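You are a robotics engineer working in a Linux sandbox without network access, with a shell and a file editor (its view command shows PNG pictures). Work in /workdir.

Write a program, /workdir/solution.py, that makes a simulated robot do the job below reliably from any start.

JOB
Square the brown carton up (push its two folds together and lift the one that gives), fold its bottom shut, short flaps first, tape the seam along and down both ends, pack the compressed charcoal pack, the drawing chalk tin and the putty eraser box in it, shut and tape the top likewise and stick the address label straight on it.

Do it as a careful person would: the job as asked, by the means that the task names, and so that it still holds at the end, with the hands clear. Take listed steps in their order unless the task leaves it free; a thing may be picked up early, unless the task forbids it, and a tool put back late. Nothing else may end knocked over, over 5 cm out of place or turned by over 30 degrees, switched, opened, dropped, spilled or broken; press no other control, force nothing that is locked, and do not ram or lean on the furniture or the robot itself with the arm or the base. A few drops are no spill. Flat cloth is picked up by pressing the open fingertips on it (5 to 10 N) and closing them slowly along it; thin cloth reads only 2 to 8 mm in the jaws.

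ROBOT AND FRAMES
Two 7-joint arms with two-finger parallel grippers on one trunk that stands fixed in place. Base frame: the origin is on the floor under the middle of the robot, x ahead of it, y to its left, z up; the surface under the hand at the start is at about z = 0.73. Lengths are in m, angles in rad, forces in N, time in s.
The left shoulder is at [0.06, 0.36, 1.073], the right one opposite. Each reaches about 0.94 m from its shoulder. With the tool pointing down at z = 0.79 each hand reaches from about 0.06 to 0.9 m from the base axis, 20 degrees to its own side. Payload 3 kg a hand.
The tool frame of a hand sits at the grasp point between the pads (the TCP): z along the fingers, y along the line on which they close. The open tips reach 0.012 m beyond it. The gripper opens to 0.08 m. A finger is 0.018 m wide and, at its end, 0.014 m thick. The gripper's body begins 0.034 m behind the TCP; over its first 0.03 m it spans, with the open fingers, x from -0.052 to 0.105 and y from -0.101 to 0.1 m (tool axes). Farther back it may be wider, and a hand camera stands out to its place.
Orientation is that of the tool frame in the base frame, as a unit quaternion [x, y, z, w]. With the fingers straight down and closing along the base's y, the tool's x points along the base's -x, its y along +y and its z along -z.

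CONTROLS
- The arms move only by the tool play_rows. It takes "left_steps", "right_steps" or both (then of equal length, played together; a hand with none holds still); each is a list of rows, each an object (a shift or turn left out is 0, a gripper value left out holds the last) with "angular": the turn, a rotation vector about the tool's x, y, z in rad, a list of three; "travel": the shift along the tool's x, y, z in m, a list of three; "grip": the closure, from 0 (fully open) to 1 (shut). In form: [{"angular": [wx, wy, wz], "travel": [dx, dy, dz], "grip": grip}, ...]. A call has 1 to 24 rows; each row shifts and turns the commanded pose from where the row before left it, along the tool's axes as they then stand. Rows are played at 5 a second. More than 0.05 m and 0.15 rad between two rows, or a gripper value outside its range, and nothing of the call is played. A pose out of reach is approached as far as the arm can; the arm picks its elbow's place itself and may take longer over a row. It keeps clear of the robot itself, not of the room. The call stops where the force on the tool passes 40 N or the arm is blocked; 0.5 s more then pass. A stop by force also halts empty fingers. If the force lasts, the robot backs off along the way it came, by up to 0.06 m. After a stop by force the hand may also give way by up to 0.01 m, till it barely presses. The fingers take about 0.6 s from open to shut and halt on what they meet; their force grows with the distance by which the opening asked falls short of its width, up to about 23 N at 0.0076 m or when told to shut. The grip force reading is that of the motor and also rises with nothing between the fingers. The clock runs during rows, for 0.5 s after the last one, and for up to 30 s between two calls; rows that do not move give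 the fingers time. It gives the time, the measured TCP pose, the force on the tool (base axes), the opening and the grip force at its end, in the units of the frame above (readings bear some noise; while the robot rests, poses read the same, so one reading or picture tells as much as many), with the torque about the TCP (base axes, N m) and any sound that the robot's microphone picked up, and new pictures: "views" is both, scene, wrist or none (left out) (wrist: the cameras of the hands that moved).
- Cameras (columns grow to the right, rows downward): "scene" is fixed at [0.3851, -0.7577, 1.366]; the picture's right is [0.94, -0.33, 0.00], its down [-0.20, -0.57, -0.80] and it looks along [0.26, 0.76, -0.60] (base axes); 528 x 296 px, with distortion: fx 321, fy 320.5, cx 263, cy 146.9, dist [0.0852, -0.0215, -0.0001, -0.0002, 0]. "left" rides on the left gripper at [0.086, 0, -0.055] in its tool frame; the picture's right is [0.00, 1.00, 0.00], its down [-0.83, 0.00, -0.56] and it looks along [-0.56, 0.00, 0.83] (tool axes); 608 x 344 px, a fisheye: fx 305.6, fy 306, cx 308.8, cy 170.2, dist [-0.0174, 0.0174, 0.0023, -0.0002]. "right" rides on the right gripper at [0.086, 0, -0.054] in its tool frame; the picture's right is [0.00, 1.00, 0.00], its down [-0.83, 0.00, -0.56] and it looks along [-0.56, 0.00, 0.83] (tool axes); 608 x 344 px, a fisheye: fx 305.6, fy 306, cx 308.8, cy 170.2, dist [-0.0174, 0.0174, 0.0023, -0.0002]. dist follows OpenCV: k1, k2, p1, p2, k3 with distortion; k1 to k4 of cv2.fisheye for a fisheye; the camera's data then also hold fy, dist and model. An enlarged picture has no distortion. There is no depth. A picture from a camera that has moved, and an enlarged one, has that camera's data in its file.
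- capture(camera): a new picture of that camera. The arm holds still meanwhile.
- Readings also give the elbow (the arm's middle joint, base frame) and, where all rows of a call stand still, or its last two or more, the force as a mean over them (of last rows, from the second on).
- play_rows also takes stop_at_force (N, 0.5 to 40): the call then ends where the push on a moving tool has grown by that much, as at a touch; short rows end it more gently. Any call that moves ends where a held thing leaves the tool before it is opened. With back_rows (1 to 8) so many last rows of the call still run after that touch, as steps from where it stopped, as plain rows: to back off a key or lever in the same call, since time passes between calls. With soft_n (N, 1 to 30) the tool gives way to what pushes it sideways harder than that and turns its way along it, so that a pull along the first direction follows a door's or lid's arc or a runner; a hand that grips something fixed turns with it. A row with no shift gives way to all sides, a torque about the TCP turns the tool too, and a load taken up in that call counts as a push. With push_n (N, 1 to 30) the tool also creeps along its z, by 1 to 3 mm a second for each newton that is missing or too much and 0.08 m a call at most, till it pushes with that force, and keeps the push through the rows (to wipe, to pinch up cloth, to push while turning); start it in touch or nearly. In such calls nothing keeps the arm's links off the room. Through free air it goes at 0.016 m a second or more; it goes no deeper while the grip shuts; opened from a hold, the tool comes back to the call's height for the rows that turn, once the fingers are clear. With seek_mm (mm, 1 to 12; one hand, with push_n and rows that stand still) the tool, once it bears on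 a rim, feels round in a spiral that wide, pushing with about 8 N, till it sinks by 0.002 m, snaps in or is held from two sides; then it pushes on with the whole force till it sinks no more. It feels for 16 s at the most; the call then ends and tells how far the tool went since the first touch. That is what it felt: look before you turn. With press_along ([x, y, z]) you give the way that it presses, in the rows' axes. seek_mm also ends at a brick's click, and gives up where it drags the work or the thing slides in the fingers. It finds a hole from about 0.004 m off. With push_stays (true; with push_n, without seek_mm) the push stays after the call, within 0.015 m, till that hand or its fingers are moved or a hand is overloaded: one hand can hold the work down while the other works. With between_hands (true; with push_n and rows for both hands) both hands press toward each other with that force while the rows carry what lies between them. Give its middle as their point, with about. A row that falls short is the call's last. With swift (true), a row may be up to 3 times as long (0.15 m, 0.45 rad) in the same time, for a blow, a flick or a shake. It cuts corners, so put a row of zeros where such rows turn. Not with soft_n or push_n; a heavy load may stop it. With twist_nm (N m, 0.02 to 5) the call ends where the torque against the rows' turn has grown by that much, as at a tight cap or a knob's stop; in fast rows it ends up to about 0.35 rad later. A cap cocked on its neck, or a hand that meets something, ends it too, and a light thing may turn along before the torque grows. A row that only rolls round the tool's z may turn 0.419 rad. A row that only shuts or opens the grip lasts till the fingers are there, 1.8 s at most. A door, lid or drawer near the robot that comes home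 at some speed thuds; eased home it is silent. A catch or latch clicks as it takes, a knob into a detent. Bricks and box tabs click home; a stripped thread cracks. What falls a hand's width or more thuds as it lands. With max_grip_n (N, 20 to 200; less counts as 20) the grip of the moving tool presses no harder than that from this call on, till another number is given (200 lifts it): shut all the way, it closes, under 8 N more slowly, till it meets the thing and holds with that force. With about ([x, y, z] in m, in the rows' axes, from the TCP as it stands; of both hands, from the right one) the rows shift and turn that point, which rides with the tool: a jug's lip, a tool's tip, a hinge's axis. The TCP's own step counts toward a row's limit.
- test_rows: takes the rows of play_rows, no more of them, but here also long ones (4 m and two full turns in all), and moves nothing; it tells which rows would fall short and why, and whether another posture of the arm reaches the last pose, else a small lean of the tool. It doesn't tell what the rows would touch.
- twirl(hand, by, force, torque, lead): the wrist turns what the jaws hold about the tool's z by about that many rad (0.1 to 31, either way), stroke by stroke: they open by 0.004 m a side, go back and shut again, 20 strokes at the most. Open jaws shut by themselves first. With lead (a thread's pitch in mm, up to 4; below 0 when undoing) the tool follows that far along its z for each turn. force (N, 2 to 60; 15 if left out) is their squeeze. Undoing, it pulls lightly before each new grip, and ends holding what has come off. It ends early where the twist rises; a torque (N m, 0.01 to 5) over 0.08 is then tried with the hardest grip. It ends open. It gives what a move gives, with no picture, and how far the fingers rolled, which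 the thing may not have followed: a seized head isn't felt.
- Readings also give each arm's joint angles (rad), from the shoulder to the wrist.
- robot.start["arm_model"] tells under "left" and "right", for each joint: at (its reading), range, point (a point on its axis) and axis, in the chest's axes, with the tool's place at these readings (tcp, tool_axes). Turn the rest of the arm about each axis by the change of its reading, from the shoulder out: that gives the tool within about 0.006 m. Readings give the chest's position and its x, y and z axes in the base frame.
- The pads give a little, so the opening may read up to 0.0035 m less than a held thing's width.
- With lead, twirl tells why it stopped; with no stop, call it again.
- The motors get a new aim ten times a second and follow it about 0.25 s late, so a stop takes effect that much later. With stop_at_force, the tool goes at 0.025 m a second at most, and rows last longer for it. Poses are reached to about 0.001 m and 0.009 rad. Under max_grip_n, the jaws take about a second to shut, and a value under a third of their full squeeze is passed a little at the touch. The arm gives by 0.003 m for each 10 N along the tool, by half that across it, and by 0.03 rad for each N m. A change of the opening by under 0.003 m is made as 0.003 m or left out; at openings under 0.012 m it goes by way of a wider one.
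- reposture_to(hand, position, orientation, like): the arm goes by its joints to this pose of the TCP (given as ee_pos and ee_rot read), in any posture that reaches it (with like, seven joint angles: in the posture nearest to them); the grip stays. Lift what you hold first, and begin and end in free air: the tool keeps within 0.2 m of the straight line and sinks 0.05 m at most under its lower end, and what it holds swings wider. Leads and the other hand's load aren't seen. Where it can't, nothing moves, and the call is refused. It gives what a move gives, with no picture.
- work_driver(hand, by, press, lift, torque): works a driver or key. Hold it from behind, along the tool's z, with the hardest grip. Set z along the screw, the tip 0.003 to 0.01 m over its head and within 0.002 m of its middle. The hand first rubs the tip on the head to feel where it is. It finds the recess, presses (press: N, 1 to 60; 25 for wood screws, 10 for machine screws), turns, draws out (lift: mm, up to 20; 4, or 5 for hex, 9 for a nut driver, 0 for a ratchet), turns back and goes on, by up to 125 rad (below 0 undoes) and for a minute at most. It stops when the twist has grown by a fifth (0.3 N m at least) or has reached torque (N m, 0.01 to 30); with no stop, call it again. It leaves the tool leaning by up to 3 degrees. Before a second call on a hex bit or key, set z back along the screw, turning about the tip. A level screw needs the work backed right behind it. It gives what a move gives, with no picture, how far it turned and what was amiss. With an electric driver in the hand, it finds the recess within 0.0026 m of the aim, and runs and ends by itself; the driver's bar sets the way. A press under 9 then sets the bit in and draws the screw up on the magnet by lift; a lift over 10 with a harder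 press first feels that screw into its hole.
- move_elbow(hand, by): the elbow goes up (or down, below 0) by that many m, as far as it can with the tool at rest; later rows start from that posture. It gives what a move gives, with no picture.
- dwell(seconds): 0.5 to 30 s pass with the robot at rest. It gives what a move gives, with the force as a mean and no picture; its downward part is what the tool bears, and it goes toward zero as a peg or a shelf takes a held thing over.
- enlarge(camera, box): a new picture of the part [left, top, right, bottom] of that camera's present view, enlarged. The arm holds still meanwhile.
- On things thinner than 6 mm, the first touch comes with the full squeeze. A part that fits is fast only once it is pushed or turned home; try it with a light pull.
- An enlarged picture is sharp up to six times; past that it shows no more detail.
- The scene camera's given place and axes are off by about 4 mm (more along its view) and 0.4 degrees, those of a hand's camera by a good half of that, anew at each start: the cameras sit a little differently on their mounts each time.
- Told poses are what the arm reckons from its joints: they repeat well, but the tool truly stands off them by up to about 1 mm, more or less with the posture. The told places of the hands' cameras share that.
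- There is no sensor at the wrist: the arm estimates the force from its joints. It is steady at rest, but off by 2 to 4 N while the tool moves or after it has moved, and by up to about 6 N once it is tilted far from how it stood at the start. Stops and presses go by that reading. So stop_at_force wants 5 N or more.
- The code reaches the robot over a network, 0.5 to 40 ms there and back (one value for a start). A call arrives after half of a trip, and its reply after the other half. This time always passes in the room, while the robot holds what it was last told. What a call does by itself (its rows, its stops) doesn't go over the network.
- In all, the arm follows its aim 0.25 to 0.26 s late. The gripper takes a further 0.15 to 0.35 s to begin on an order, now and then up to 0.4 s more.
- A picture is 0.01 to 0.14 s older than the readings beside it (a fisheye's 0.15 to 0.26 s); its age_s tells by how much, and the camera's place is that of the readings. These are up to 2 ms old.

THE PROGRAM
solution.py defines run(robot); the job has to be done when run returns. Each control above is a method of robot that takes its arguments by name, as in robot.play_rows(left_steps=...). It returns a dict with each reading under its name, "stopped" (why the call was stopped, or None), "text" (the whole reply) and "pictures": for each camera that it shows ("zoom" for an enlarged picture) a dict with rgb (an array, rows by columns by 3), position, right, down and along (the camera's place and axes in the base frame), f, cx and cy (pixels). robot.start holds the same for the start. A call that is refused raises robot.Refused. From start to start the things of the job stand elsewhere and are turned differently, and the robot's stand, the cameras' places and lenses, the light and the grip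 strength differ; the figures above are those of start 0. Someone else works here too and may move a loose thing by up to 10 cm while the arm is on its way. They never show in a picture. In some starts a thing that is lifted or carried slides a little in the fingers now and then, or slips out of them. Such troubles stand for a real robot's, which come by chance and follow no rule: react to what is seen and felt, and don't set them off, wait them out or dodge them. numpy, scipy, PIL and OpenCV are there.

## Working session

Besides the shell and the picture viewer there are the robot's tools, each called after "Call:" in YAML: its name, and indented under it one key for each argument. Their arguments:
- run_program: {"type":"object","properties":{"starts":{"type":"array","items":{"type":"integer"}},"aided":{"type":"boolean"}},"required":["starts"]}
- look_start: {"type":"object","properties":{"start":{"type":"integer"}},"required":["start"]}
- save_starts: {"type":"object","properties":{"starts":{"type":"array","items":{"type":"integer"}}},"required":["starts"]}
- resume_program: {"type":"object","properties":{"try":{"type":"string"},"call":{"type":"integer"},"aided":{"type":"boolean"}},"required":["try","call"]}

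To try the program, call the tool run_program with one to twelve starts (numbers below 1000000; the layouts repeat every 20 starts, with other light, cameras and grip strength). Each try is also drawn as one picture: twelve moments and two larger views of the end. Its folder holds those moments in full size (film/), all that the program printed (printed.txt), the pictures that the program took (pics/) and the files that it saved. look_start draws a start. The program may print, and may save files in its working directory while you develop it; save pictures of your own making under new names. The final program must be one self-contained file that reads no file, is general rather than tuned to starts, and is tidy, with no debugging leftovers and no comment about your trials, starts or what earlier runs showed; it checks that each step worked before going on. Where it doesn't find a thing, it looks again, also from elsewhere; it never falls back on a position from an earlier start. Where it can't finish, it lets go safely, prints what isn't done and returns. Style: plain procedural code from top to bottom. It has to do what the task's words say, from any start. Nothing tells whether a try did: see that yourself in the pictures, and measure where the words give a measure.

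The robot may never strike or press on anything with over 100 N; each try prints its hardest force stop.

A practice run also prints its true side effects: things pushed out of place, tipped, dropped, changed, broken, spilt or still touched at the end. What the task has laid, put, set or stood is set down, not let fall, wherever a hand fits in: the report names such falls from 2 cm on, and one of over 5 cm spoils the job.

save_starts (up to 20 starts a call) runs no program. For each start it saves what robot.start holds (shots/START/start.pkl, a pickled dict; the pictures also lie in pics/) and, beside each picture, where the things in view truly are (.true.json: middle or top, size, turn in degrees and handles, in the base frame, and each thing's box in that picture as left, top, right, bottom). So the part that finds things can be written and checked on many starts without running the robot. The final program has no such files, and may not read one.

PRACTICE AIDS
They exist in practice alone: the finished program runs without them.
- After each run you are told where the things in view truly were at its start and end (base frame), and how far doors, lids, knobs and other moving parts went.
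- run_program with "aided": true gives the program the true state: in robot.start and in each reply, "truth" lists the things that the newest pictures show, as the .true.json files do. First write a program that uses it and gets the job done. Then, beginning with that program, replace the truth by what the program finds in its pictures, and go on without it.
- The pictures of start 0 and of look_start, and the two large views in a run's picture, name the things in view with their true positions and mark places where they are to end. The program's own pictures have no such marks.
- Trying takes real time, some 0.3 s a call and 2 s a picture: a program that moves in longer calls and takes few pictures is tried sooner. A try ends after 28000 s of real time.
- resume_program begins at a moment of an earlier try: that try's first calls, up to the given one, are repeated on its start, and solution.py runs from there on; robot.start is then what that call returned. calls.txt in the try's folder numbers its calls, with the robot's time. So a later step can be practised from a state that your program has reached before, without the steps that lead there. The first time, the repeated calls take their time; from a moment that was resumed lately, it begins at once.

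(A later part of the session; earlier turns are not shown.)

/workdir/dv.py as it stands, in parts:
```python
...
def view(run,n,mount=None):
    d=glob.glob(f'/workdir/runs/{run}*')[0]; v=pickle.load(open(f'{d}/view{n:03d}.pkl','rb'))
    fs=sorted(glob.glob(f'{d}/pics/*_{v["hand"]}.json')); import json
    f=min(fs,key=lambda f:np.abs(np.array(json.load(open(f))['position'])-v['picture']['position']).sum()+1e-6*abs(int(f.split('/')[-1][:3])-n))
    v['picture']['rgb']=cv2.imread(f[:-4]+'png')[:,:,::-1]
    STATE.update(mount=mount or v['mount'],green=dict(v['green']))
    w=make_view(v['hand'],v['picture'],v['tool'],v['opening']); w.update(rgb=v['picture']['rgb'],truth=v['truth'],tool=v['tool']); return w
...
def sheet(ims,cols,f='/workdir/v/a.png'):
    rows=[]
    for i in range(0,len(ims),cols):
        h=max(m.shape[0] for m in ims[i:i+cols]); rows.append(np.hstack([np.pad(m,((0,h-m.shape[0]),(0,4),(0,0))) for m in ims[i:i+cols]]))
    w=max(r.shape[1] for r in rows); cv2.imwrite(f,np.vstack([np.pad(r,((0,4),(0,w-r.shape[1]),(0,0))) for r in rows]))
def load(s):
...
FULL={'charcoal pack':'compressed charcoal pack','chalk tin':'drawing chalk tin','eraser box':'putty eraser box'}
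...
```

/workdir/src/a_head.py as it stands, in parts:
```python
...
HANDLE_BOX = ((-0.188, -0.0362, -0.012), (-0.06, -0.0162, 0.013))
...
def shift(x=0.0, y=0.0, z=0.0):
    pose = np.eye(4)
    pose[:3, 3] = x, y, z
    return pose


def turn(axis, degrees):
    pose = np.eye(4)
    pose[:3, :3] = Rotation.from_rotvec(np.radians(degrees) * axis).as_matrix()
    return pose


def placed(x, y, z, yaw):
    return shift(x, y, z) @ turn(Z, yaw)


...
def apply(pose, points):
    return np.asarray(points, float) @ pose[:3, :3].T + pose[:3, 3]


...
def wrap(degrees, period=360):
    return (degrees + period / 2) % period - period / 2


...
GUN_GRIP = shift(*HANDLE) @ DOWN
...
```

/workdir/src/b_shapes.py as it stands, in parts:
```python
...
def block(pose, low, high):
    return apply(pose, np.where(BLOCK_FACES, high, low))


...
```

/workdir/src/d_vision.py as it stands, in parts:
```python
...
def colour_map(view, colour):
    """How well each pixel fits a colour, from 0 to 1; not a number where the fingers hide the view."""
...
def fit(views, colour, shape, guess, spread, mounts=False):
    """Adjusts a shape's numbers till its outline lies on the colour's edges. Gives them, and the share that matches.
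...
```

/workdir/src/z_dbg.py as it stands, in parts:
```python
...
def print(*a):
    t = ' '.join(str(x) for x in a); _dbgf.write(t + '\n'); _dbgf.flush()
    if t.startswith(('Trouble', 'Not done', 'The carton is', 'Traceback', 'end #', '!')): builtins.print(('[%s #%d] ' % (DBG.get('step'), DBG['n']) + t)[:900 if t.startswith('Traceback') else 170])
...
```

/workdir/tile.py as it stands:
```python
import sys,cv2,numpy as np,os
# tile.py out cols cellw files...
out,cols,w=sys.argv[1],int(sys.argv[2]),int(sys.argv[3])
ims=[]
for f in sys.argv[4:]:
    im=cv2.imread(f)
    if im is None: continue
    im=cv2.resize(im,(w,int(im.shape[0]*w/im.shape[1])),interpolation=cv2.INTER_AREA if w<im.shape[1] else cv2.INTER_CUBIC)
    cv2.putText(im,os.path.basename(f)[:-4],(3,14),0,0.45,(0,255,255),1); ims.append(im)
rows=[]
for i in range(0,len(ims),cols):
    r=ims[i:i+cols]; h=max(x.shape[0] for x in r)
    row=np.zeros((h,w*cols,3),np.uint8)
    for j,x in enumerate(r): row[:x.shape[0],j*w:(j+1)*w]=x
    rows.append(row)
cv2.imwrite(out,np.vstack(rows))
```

Call:
resume_program:
  try: "084_start31"
  call: 221

```text
start 31: the program ran to its end; ended at 418 s after 4 calls; force stops 0; side effects: none; picture: runs/085_start31/film.png
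truly, at the start (base frame, m): brown carton middle [0.593, -0.155, 0.732], turned -90.0 degrees; compressed charcoal pack middle [0.589, 0.137, 0.76], turned -89.0 degrees; brown carton inside top [0.553, -0.155, 0.813], turned -90.0 degrees; drawing chalk tin middle [0.499, 0.151, 0.759], turned -89.0 degrees; putty eraser box middle [0.51, 0.036, 0.765], turned 1.0 degrees; address label middle [0.699, 0.034, 0.805], turned -86.0 degrees; label feeder middle [0.725, 0.035, 0.767], turned -86.0 degrees; order board middle [0.544, 0.106, 0.746], turned -89.0 degrees; brown carton back wall middle [0.593, -0.315, 0.741], turned to 178.0 degrees (shut 90.0, open 0.0); brown carton back bottom flap middle [0.507, -0.315, 0.741], turned to 0.0 degrees (shut 90.0, open 0.0); brown carton right wall middle [0.593, -0.345, 0.735], turned to 2.0 degrees (shut 90.0, open 0.0); brown carton right bottom flap middle [0.511, -0.345, 0.735], turned to -0.0 degrees (shut 90.0, open 0.0); brown carton back top flap middle [0.679, -0.315, 0.741], turned to 0.0 degrees (shut 90.0, open 0.0); brown carton right top flap middle [0.676, -0.345, 0.735], turned to -0.0 degrees (shut 90.0, open 0.0); brown carton front bottom flap middle [0.507, -0.155, 0.732], turned to 0.0 degrees (shut 90.0, open 0.0); brown carton left wall middle [0.593, -0.125, 0.738], turned to 2.0 degrees (shut 90.0, open 0.0)
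truly, at the end (base frame, m): brown carton middle [0.565, -0.321, 0.777], turned 180.0 degrees; compressed charcoal pack middle [0.56, -0.237, 0.746], turned -90.0 degrees; brown carton inside top [0.565, -0.24, 0.738], turned 180.0 degrees; drawing chalk tin middle [0.499, 0.151, 0.759], turned -89.0 degrees; putty eraser box middle [0.51, 0.036, 0.765], turned 1.0 degrees; address label middle [0.699, 0.034, 0.805], turned -86.0 degrees; brown carton right top flap middle [0.45, -0.24, 0.86], turned to -0.0 degrees (shut 90.0, open 0.0); brown carton back top flap middle [0.559, -0.127, 0.85], turned to -49.0 degrees (shut 90.0, open 0.0); brown carton left top flap middle [0.674, -0.24, 0.86], turned to 0.0 degrees (shut 90.0, open 0.0); brown carton front top flap middle [0.565, -0.352, 0.85], turned to -49.2 degrees (shut 90.0, open 0.0); brown carton back wall middle [0.559, -0.158, 0.777], turned to 92.3 degrees (shut 90.0, open 0.0); brown carton right wall middle [0.45, -0.239, 0.777], turned to 87.7 degrees (shut 90.0, open 0.0); brown carton left wall middle [0.674, -0.24, 0.777], turned to 87.7 degrees (shut 90.0, open 0.0); brown carton back bottom flap middle [0.559, -0.199, 0.732], turned to 90.0 degrees (shut 90.0, open 0.0); brown carton right bottom flap middle [0.491, -0.238, 0.735], turned to 89.7 degrees (shut 90.0, open 0.0); brown carton front bottom flap middle [0.565, -0.281, 0.732], turned to 90.0 degrees (shut 90.0, open 0.0)
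truly, parts that move: brown carton back wall turns from 90 (shut) to 0 (open) degrees: 178 at the start, 45 to 178 on the way, 92.3 at the end; brown carton back bottom flap turns from 90 (shut) to 0 (open) degrees: 0 at the start, -2.3 to 90.2 on the way, 90 at the end; brown carton right wall turns from 90 (shut) to 0 (open) degrees: 2 at the start, 2 to 135 on the way, 87.7 at the end; brown carton right bottom flap turns from 90 (shut) to 0 (open) degrees: -0 at the start, -0 to 149.3 on the way, 89.7 at the end; brown carton back top flap turns from 90 (shut) to 0 (open) degrees: 0 at the start, -85.2 to 1.4 on the way, -49 at the end; brown carton right top flap turns from 90 (shut) to 0 (open) degrees: -0 at the start, -0 to -0 on the way, -0 at the end; brown carton front bottom flap turns from 90 (shut) to 0 (open) degrees: 0 at the start, 0 to 90.1 on the way, 90 at the end; brown carton left wall turns from 90 (shut) to 0 (open) degrees: 2 at the start, 2 to 135 on the way, 87.7 at the end
start [ 1.34  0.83 -0.82  1.18  0.82  1.23  2.08] [0.1809, 0.1099, 1.2441] [0.5614, -0.2332, 1.0397] 407.8
like [0.83 0.67 0.   1.23 0.2  1.06 2.32]
repo [ 1.34  0.83 -0.82  1.18  0.82  1.23  2.08] [0.1819, 0.1099, 1.244] [0.5615, -0.2332, 1.0395] 408.5
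rows [ 1.73  0.09 -1.07  2.1   0.23  0.98  1.16] [0.1201, 0.28, 1.3842] [0.4815, -0.0033, 1.0395] 411.2
like [ 0.52 -0.34 -0.    2.52  0.    0.96  0.52]
repo [ 0.53 -0.34 -0.01  2.52  0.    0.96  0.52] [0.0381, 0.374, 1.3989] [0.4283, 0.1495, 1.0389] 413.9
   #225 experiment:1540 left hand out of reach, approached as far as the arm can: row 12 (row 12: joint 7 at its end (1 is at the shoulder); short by 0.007 m and 0.035 rad)
Traceback (most recent call last):
  File "solution.py", line 1489, in run
    try: _run(robot)
         ~~~~^^^^^^^
  File "solution.py", line 1544, in _run
    begin(robot); experiment()
                  ~~~~~~~~~~^^
  File "solution.py", line 1540, in experiment
    move(LEFT,shift(0.56,-0.23,1.04)@turn(Z,90)@DOWN); show('rows')
    ~~~~^^^^^^^^^^^^^^^^^^^^^^^^^^^^^^^^^^^^^^^^^^^^^
  File "solution.py", line 388, in move
    return play({hand: poses}, **options)
  File "solution.py", line 375, in play
    raise Trouble(reply["stopped"] or "a pose is out of reach")
<run_path>.Trouble: a pose is out of reach

end #225 t418 cpu 1
```

```bash
cd /workdir; python3 - <<'EOF'
exec(open('dv.py').read())
ims=[]
for r,n in (('084_start27',211),('084_start24',207)):
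    fs=sorted(glob.glob(f'runs/{r}/view2*.pkl')); print([f[-7:-4] for f in fs][:6])
    v=view(r,n); ims.append(v['rgb'][:,:,::-1]); print(v['truth'].get('label feeder'),v['truth'].get('address label'),v['truth'].get('order board'))
sheet(ims,2)
EOF
./lg 084_start24 206 212; ./lg 084_start27 216 223; ls runs/084_start27/film
```

```text
['205', '206', '209', '211', '216', '218']
{'name': 'label feeder', 'centre': [0.686, 0.09, 0.767], 'size': [0.12, 0.118, 0.075], 'yaw': -90.0, 'tilt': 0, 'foot_top_z': [0.73, 0.805]} {'name': 'address label', 'centre': [0.66, 0.09, 0.805], 'size': [0.076, 0.114, 0.0], 'yaw': -90.0, 'tilt': 0, 'foot_top_z': [0.804, 0.806]} {'name': 'order board', 'centre': [0.507, 0.1, 0.746], 'size': [0.22, 0.18, 0.032], 'yaw': -90.0, 'tilt': 0, 'foot_top_z': [0.73, 0.762]}
['201', '202', '205', '207', '212', '214']
{'name': 'label feeder', 'centre': [0.711, 0.22, 0.767], 'size': [0.12, 0.118, 0.075], 'yaw': -95.0, 'tilt': 0, 'foot_top_z': [0.73, 0.805]} {'name': 'address label', 'centre': [0.685, 0.222, 0.805], 'size': [0.076, 0.114, 0.0], 'yaw': -95.0, 'tilt': 0, 'foot_top_z': [0.804, 0.806]} {'name': 'order board', 'centre': [0.528, 0.189, 0.746], 'size': [0.22, 0.18, 0.032], 'yaw': -84.0, 'tilt': 0, 'foot_top_z': [0.73, 0.762]}
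206 t379 travel:433| L[0.5699,0.2261,0.893] F[-0.9,-1.7,0.5] o0.0720 | bbf=90 btf=-49 ftf=-48 lw=88 c[0.561,-0.252,0.777] y-180 t90 | 
208 t380 take_goods:1265| L[0.5711,0.2238,0.7978] F[-1.1,-1.3,0.6] o0.0720 | bbf=90 btf=-49 ftf=-48 lbf=90 lw=88 rbf=90 c[0.561,-0.252,0.777] y-180 t90 | 
209 t382 take_goods:1266| L[0.57,0.225,0.7796] F[-3.1,0.1,0.5] o0.0714 | bbf=90 btf=-49 ftf=-48 lbf=90 lw=88 rbf=90 c[0.561,-0.252,0.777] y-180 t90 | stopped in row 1 (left hand): the force on the tool changed by as much as was asked
210 t382 set_jaws:397| L[0.57,0.225,0.7796] F[-3.5,-0.1,1.0] o0.0714 | bbf=90 btf=-49 ftf=-48 lbf=90 lw=88 rbf=90 c[0.561,-0.252,0.777] y-180 t90 | 
211 t388 travel:433| L[0.5022,0.2213,1.0287] F[-1.6,-2.1,0.3] o0.0720 | btf=-49 ftf=-48 c[0.561,-0.252,0.777] y-180 t90 | 
217 t400 travel:433| L[0.5523,0.1329,0.8923] F[-1.0,-0.1,-0.6] o0.0720 | bbf=90 btf=-49 ftf=-49 c[0.561,-0.311,0.777] y180 t90 | 
219 t401 take_goods:1265| L[0.5515,0.1323,0.7986] F[-0.6,0.8,-0.7] o0.0720 | bbf=90 btf=-49 ftf=-49 lbf=90 rbf=90 c[0.561,-0.311,0.777] y180 t90 | 
220 t402 take_goods:1266| L[0.5512,0.1322,0.7929] F[-1.3,-0.5,0.0] o0.0718 | bbf=90 btf=-49 ftf=-49 lbf=90 rbf=90 c[0.561,-0.311,0.777] y180 t90 | stopped in row 1 (left hand): the force on the tool changed by as much as was asked
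221 t403 set_jaws:397| L[0.5512,0.1323,0.793] F[-0.9,-0.6,-0.3] o0.0719 | bbf=90 btf=-49 ftf=-49 lbf=90 rbf=90 c[0.561,-0.311,0.777] y180 t90 | 
222 t408 travel:433| L[0.4829,0.1294,1.0285] F[0.3,-0.7,-1.6] o0.0720 | bbf=90 btf=-49 ftf=-49 c[0.561,-0.311,0.777] y180 t90 | 
00_0s.png
01_26s.png
02_53s.png
03_72s.png
04_100s.png
05_132s.png
06_169s.png
07_210s.png
08_265s.png
09_314s.png
10_396s.png
11_496s.png
```

View /workdir/v/a.png

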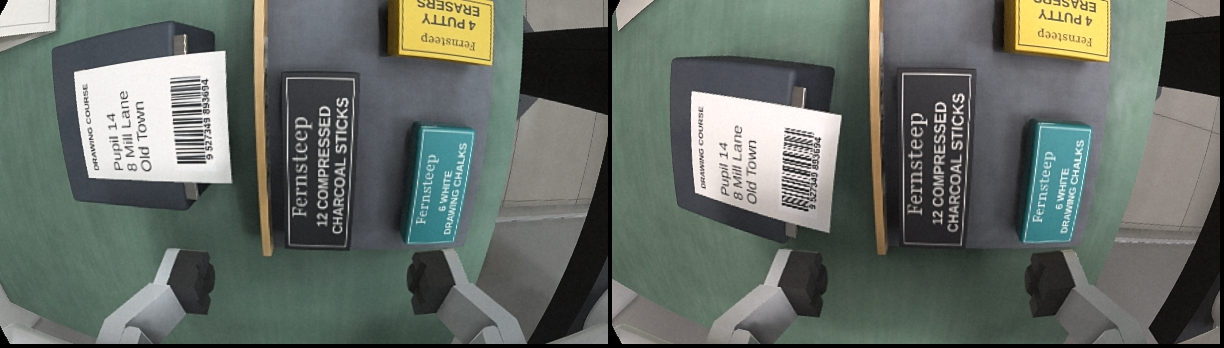

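```bash
cd /workdir; python3 - <<'EOF'
exec(open('dv.py').read())
for s in range(20):
    T,V=load(s); T2,_=load(s+20); T={**T2,**T}
    out=[]
    l=T.get('address label')
    if not l: print(s,'no label'); continue
    L=placed(*l['centre'],wrap(l['yaw']+90,180))
    for n in ('charcoal pack','chalk tin','eraser box'):
        t=T.get(FULL[n])
        if not t: out.append('--'); continue
        G=placed(*t['centre'],wrap(t['yaw']-45,180)+45)
        c=apply(np.linalg.inv(G)@L,[(-0.057,0.038,0),(-0.057,-0.038,0)])[:,:2]*1000
        out.append('%s(%.2f,%.2f) %s'%(n[:4],*t['centre'][:2],c.round().astype(int).tolist()))
    b=T.get('order board')
    print(s,b and b['yaw'],'lab',l['centre'][:2],l['yaw'],' | '.join(out))
EOF
```

```text
0 -89.0 lab [0.722, 0.11] -103.0 char(0.61,0.18) [[-21, -64], [-95, -45]] | chal(0.52,0.19) [[-36, -153], [-110, -135]] | eras(0.53,0.08) [[143, 78], [125, 5]]
1 -99.0 lab [0.739, 0.126] -60.0 char(0.60,0.25) [[-107, -86], [-166, -134]] | chal(0.52,0.28) [[-121, -177], [-180, -225]] | eras(0.51,0.16) [[166, -7], [214, -66]]
2 88.0 lab [0.818, 0.123] -85.0 char(0.61,0.13) [[31, -150], [-44, -159]] | chal(0.70,0.11) [[46, -60], [-29, -70]] | eras(0.69,0.23) [[70, -69], [80, -144]]
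3 -88.0 lab [0.663, 0.122] -104.0 char(0.55,0.14) [[25, -68], [-48, -47]] | chal(0.46,0.16) [[10, -158], [-63, -137]] | eras(0.47,0.04) [[148, 125], [127, 52]]
4 -84.0 lab [0.685, 0.222] -95.0 char(0.57,0.22) [[35, -66], [-39, -51]] | chal(0.48,0.23) [[20, -155], [-55, -141]] | eras(0.50,0.12) [[146, 135], [132, 61]]
5 92.0 lab [0.784, 0.107] -120.0 char(0.57,0.13) [[30, -188], [-35, -148]] | chal(0.66,0.12) [[45, -97], [-19, -57]] | eras(0.64,0.23) [[107, -70], [67, -135]]
6 84.0 lab [0.724, 0.109] -96.0 char(0.50,0.09) [[82, -163], [6, -163]] | chal(0.59,0.06) [[97, -73], [21, -73]] | eras(0.59,0.18) [[84, -18], [84, -94]]
7 -90.0 lab [0.66, 0.09] -90.0 char(0.55,0.13) [[-2, -51], [-78, -51]] | chal(0.46,0.14) [[-17, -141], [-93, -141]] | eras(0.47,0.03) [[131, 98], [131, 22]]
8 -95.0 lab [0.775, 0.032] -104.0 char(0.65,0.12) [[-31, -78], [-106, -66]] | chal(0.56,0.14) [[-45, -168], [-120, -157]] | eras(0.57,0.03) [[157, 70], [146, -5]]
9 -84.0 lab [0.729, 0.216] -63.0 char(0.60,0.22) [[-6, -65], [-77, -92]] | chal(0.51,0.23) [[-21, -155], [-92, -182]] | eras(0.53,0.12) [[145, 94], [172, 23]]
10 -89.0 lab [0.727, 0.119] -81.0 char(0.60,0.14) [[4, -66], [-71, -76]] | chal(0.51,0.16) [[-11, -156], [-86, -166]] | eras(0.52,0.04) [[147, 104], [157, 29]]
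11 -89.0 lab [0.699, 0.033] -86.0 char(0.59,0.14) [[-70, -49], [-146, -53]] | chal(0.50,0.15) [[-87, -139], [-162, -143]] | eras(0.51,0.04) [[130, 29], [134, -47]]
12 -88.0 lab [0.655, 0.07] -87.0 char(0.55,0.13) [[-29, -44], [-105, -45]] | chal(0.46,0.14) [[-43, -134], [-119, -135]] | eras(0.47,0.03) [[124, 72], [125, -4]]
13 -83.0 lab [0.684, 0.141] -97.0 char(0.54,0.18) [[-8, -89], [-82, -70]] | chal(0.45,0.19) [[-23, -179], [-97, -160]] | eras(0.48,0.07) [[169, 92], [150, 18]]
14 -90.0 lab [0.76, 0.14] -90.0 char(0.63,0.27) [[-89, -77], [-165, -77]] | chal(0.54,0.28) [[-104, -167], [-180, -167]] | eras(0.55,0.17) [[157, 11], [157, -65]]
15 -79.0 lab [0.772, 0.076] -80.0 char(0.64,0.15) [[-59, -56], [-135, -55]] | chal(0.55,0.15) [[-74, -146], [-150, -145]] | eras(0.58,0.04) [[136, 41], [134, -35]]
16 -87.0 lab [0.771, 0.109] -105.0 char(0.65,0.13) [[26, -80], [-46, -57]] | chal(0.56,0.14) [[12, -171], [-61, -147]] | eras(0.57,0.03) [[160, 126], [136, 54]]
17 -90.0 lab [0.66, 0.14] -90.0 char(0.55,0.18) [[-2, -51], [-78, -51]] | chal(0.46,0.20) [[-17, -141], [-93, -141]] | eras(0.47,0.08) [[131, 98], [131, 22]]
18 -92.0 lab [0.729, 0.135] -98.0 char(0.58,0.24) [[-54, -97], [-130, -89]] | chal(0.49,0.26) [[-69, -187], [-145, -179]] | eras(0.50,0.14) [[177, 46], [169, -30]]
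19 -93.0 lab [0.762, 0.181] -85.0 char(0.65,0.24) [[-19, -53], [-95, -64]] | chal(0.56,0.26) [[-35, -143], [-110, -153]] | eras(0.56,0.14) [[134, 80], [144, 5]]
```

```bash
cd /workdir; grep -n "capt.*handle_in_view" runs/084_start22/log.txt | cut -c1-20 | paste -sd' '; python3 - <<'EOF'
exec(open('dv.py').read())
import re
ns=[int(l.split()[0]) for l in open('runs/084_start22/log.txt') if 'handle_in_view' in l]
ims=[]
for a,b in zip(ns[::2],ns[1::2]):
    A,B=view('084_start22',a),view('084_start22',b)
    m=np.dstack([colour_map(A,'red')>0.5,colour_map(B,'red')>0.5,colour_map(B,'red')>0.5]).astype(np.uint8)*255
    ims+=[x[100:,130:480] for x in (A['rgb'][:,:,::-1],B['rgb'][:,:,::-1],m)]
sheet(ims,3)
EOF
```

```text
123:123 t0 capt pict 127:127 t0 capt pict 151:151 t0 capt pict 155:155 t0 capt pict 177:177 t0 capt pict 181:181 t0 capt pict
```

View /workdir/v/a.png

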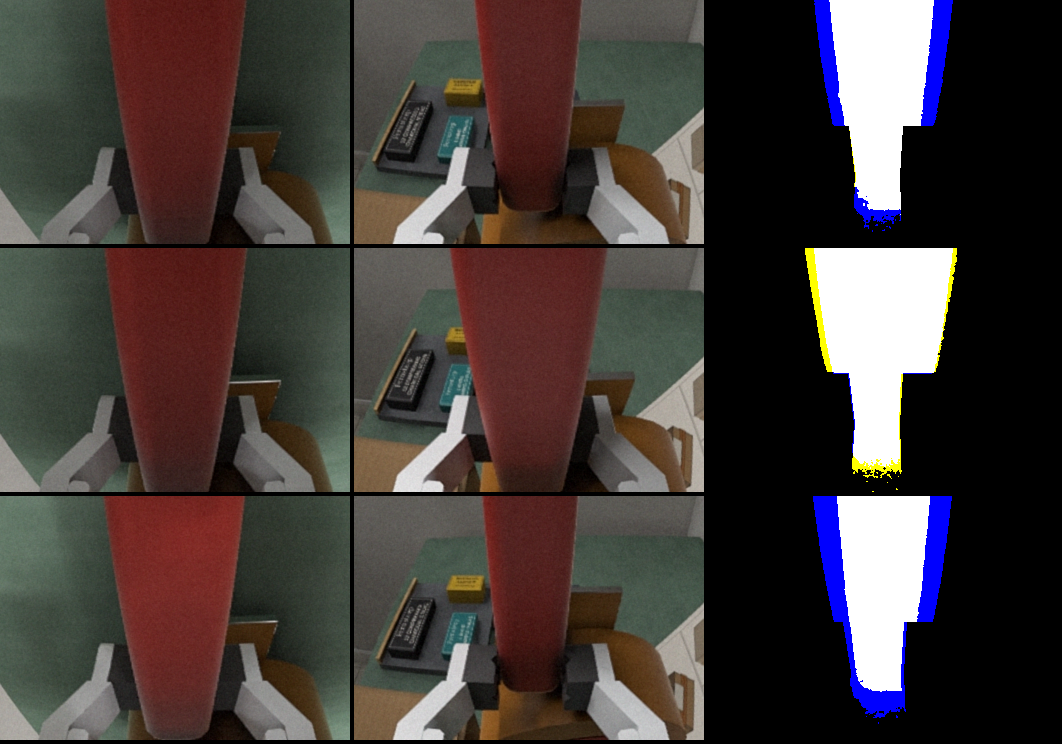

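```bash
cd /workdir; cat > t17.py <<'EOF'
exec(open('dv.py').read())
for run in sorted(glob.glob('runs/084_*'))+['runs/083_start11']:
    r=run[5:]
    ns=[int(l.split()[0]) for l in open(run+'/log.txt') if 'handle_in_view' in l]
    for n in ns:
        v=view(r,n); t=v['truth'].get('red tape gun'); G=v['tool']@np.linalg.inv(GUN_GRIP)
        def shape(z,rot,x=0): return apply(v['tool']@shift(x,0,z)@turn(Y,rot)@np.linalg.inv(GUN_GRIP),block(shift(),*HANDLE_BOX))
        num,q=fit([v],'red',shape,(0,0),(0.02,10))
        s=''
        if t: s=(apply(np.linalg.inv(G),t['centre'])*1000).round(), (apply(np.linalg.inv(G),t['handles'][0])*1000).round(), t['tilt']
        print(r[-7:],n,'z %.1f rot %.1f q%.2f'%(num[0]*1000,num[1],q),s)
EOF
python3 t17.py
```

```text
start22 123 z 10.5 rot 0.3 q0.59 (array([-41., -10.,   1.]), array([-134.,  -27.,    2.]), 0)
start22 127 z 19.5 rot -5.5 q0.47 (array([-38.,  -8., -14.]), array([-132.,  -25.,  -12.]), 92)
start22 151 z 11.4 rot -0.8 q0.47 (array([-40.,  -9.,   3.]), array([-133.,  -26.,    2.]), 0)
start22 155 z 8.2 rot 3.3 q0.56 (array([-39.,  -9.,   1.]), array([-133.,  -25.,    7.]), 93)
start22 177 z 11.7 rot 1.1 q0.47 (array([-42., -11., -20.]), array([-135.,  -28.,  -20.]), 0)
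start22 181 z 23.4 rot -11.0 q0.58 (array([-40.,  -8., -19.]), array([-134.,  -26.,  -19.]), 90)
start24 125 z -2.4 rot 1.6 q0.56 (array([-41.,  -8.,   1.]), array([-136.,  -27.,    2.]), 1)
start24 129 z -1.4 rot -2.5 q0.53 (array([-42.,  -8.,   1.]), array([-136.,  -26.,    2.]), 91)
start25 126 z 6.1 rot 1.6 q0.34 (array([-38.,  -9.,   2.]), array([-133.,  -27.,    2.]), 0)
start25 129 z 3.4 rot 1.9 q0.53 (array([-39.,  -8.,   1.]), array([-132.,  -25.,    1.]), 90)
start25 324 z 4.8 rot 0.7 q0.33 (array([-38.,  -9.,   2.]), array([-131.,  -26.,    2.]), 0)
start25 327 z 3.7 rot 1.2 q0.34 (array([-39.,  -8.,   1.]), array([-132.,  -25.,    1.]), 90)
start27 130 z -0.4 rot 1.0 q0.66 (array([-40.,  -8.,   2.]), array([-133.,  -26.,    2.]), 0)
start27 134 z 1.9 rot 0.1 q0.66 (array([-39.,  -9.,   1.]), array([-133.,  -25.,    2.]), 90)
start28 128 z 0.4 rot 0.0 q0.76 (array([-40.,  -9.,   2.]), array([-134.,  -26.,    2.]), 0)
start28 132 z 3.4 rot -0.2 q0.42 (array([-39.,  -9.,   2.]), array([-133.,  -26.,    2.]), 90)
start28 323 z -1.0 rot -1.9 q0.72 (array([-39.,  -9.,   2.]), array([-133.,  -26.,    2.]), 0)
start28 327 z 4.8 rot 1.0 q0.56 (array([-39.,  -8.,   2.]), array([-132.,  -26.,    2.]), 90)
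start30 128 z 4.9 rot -9.2 q0.53 (array([-40.,  -8.,   2.]), array([-133.,  -26.,    3.]), 1)
start30 146 z 4.9 rot -9.2 q0.53 (array([-40.,  -9.,   2.]), array([-133.,  -25.,    3.]), 1)
start30 149 z 7.6 rot -6.8 q0.53 (array([-38.,  -9.,   3.]), array([-132.,  -26.,    3.]), 90)
start30 346 z 5.8 rot -8.1 q0.53 (array([-40.,  -8.,   2.]), array([-134.,  -26.,    2.]), 0)
start30 350 z 12.1 rot -1.9 q0.40 (array([-39., -10.,   2.]), array([-133.,  -27.,    2.]), 90)
start31 132 z 13.4 rot -5.0 q0.50 (array([-38.,  -9.,   1.]), array([-132.,  -25.,    1.]), 0)
start31 135 z 8.4 rot -0.7 q0.60 (array([-38.,  -8.,   1.]), array([-132.,  -26.,    2.]), 90)
start31 328 z 13.1 rot -2.9 q0.49 (array([-39.,  -8.,   2.]), array([-132.,  -26.,    2.]), 0)
start31 332 z 5.2 rot 10.5 q0.72 (array([-38.,  -9.,   2.]), array([-131.,  -26.,    2.]), 90)
start11 257 z 4.8 rot 0.6 q0.69 (array([-40.,  -8.,   2.]), array([-134.,  -26.,    2.]), 0)
start11 261 z 3.9 rot -0.7 q0.41 (array([-39.,  -9.,   2.]), array([-132.,  -26.,    2.]), 90)
```

```bash
cd /workdir; grep -h "places\|flat" runs/084_start26/dbg.txt | cut -c1-200 | head -12; grep -h "flat" runs/077_start6/dbg.txt | cut -c1-100; ./lg 077_start6 26 45 lay_out | cut -c1-150; python3 tile.py v/a.png 2 600 runs/084_start26/film/05*.png runs/084_start26/film/11*.png
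```

```text
  fit 2 brown flat q0.85 (0.644 -0.233 -9.7) err 2.9 -0.7 0.3 
  fit 5 brown flat q1.00 (0.640 -0.234 -9.7) err -1.1 -1.7 0.3 
  fit 2 brown flat q0.99 (0.642 -0.233 -9.9) 
  places {'flat': (0.62, -0.31), 'folding': (0.59, -0.16), 'taping': (0.62, -0.215), 'packing': (0.56, -0.22), 'turned': (0.57, -0.29), 'aside': (0.65, -0.717)}
== 2 lay the flat carton out  #22 t37
  fit 26 brown flat q1.00 (0.642 -0.232 -9.9) err 1.0 -0.5 0.1 
  fit 33 brown flat q0.06 (0.621 -0.305 -94.5) err -0.9 -4.3 -59.5 
  fit 33 brown flat q0.29 (0.645 -0.389 -125.5) err 23.0 -88.5 89.5 
  fit 38 brown flat q0.06 (0.612 -0.311 -90.2) err -9.3 -10.4 -55.2 
  fit 38 brown flat q0.29 (0.638 -0.388 -126.2) err 16.5 -87.2 88.8 
  fit 41 brown flat q0.06 (0.630 -0.310 -90.6) err 8.5 -9.2 -55.6 
  fit 41 brown flat q0.33 (0.644 -0.390 -125.4) err 22.7 -89.1 89.6 
  fit 2 brown flat q0.76 (0.638 -0.234 -9.8) err -2.8 -2.4 0.2 
  fit 7 brown flat q0.79 (0.641 -0.235 -9.9) err 0.6 -3.0 0.1 
  fit 7 brown flat q0.79 (0.641 -0.235 -9.9) err 0.6 -3.0 0.1 
  fit 2 brown flat q1.00 (0.640 -0.233 -9.8) 
  places {'flat': (0.62, -0.31), 'folding': (0.59, -0.16), 'taping': (0.62, -0.215), 'packing': (0.5
== 2 lay the flat carton out  #24 t40
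  fit 26 brown flat q1.00 (0.640 -0.233 -9.8) err -0.9 -1.0 0.2 
  fit 33 brown flat q1.00 (0.625 -0.311 -87.4) err -0.6 -1.6 -0.4 
28 t48 travel:414| L[0.4804,0.1596,1.1006] F[-1.0,0.3,-0.8] o0.0799 R[0.6416,-0.2331,0.7774] F[-1.2,-1.3,0.1] o0.0799 | lw=2 c[0.562,-0.218,0.732] y-1
29 t50 lay_out_flat:790| R[0.6407,-0.2329,0.7546] F[-5.9,-2.4,16.7] o0.0798 | lw=2 c[0.562,-0.218,0.732] y-10 t0 | 
30 t55 lay_out_flat:791| R[0.623,-0.3098,0.7548] F[-0.6,-1.9,14.0] o0.0799 | lw=2 c[0.622,-0.228,0.732] y-87 t0 | 
31 t56 lay_out_flat:793| R[0.6197,-0.3101,0.7764] F[-0.4,-0.1,0.1] o0.0799 | lw=2 c[0.621,-0.229,0.732] y-87 t0 | 
```

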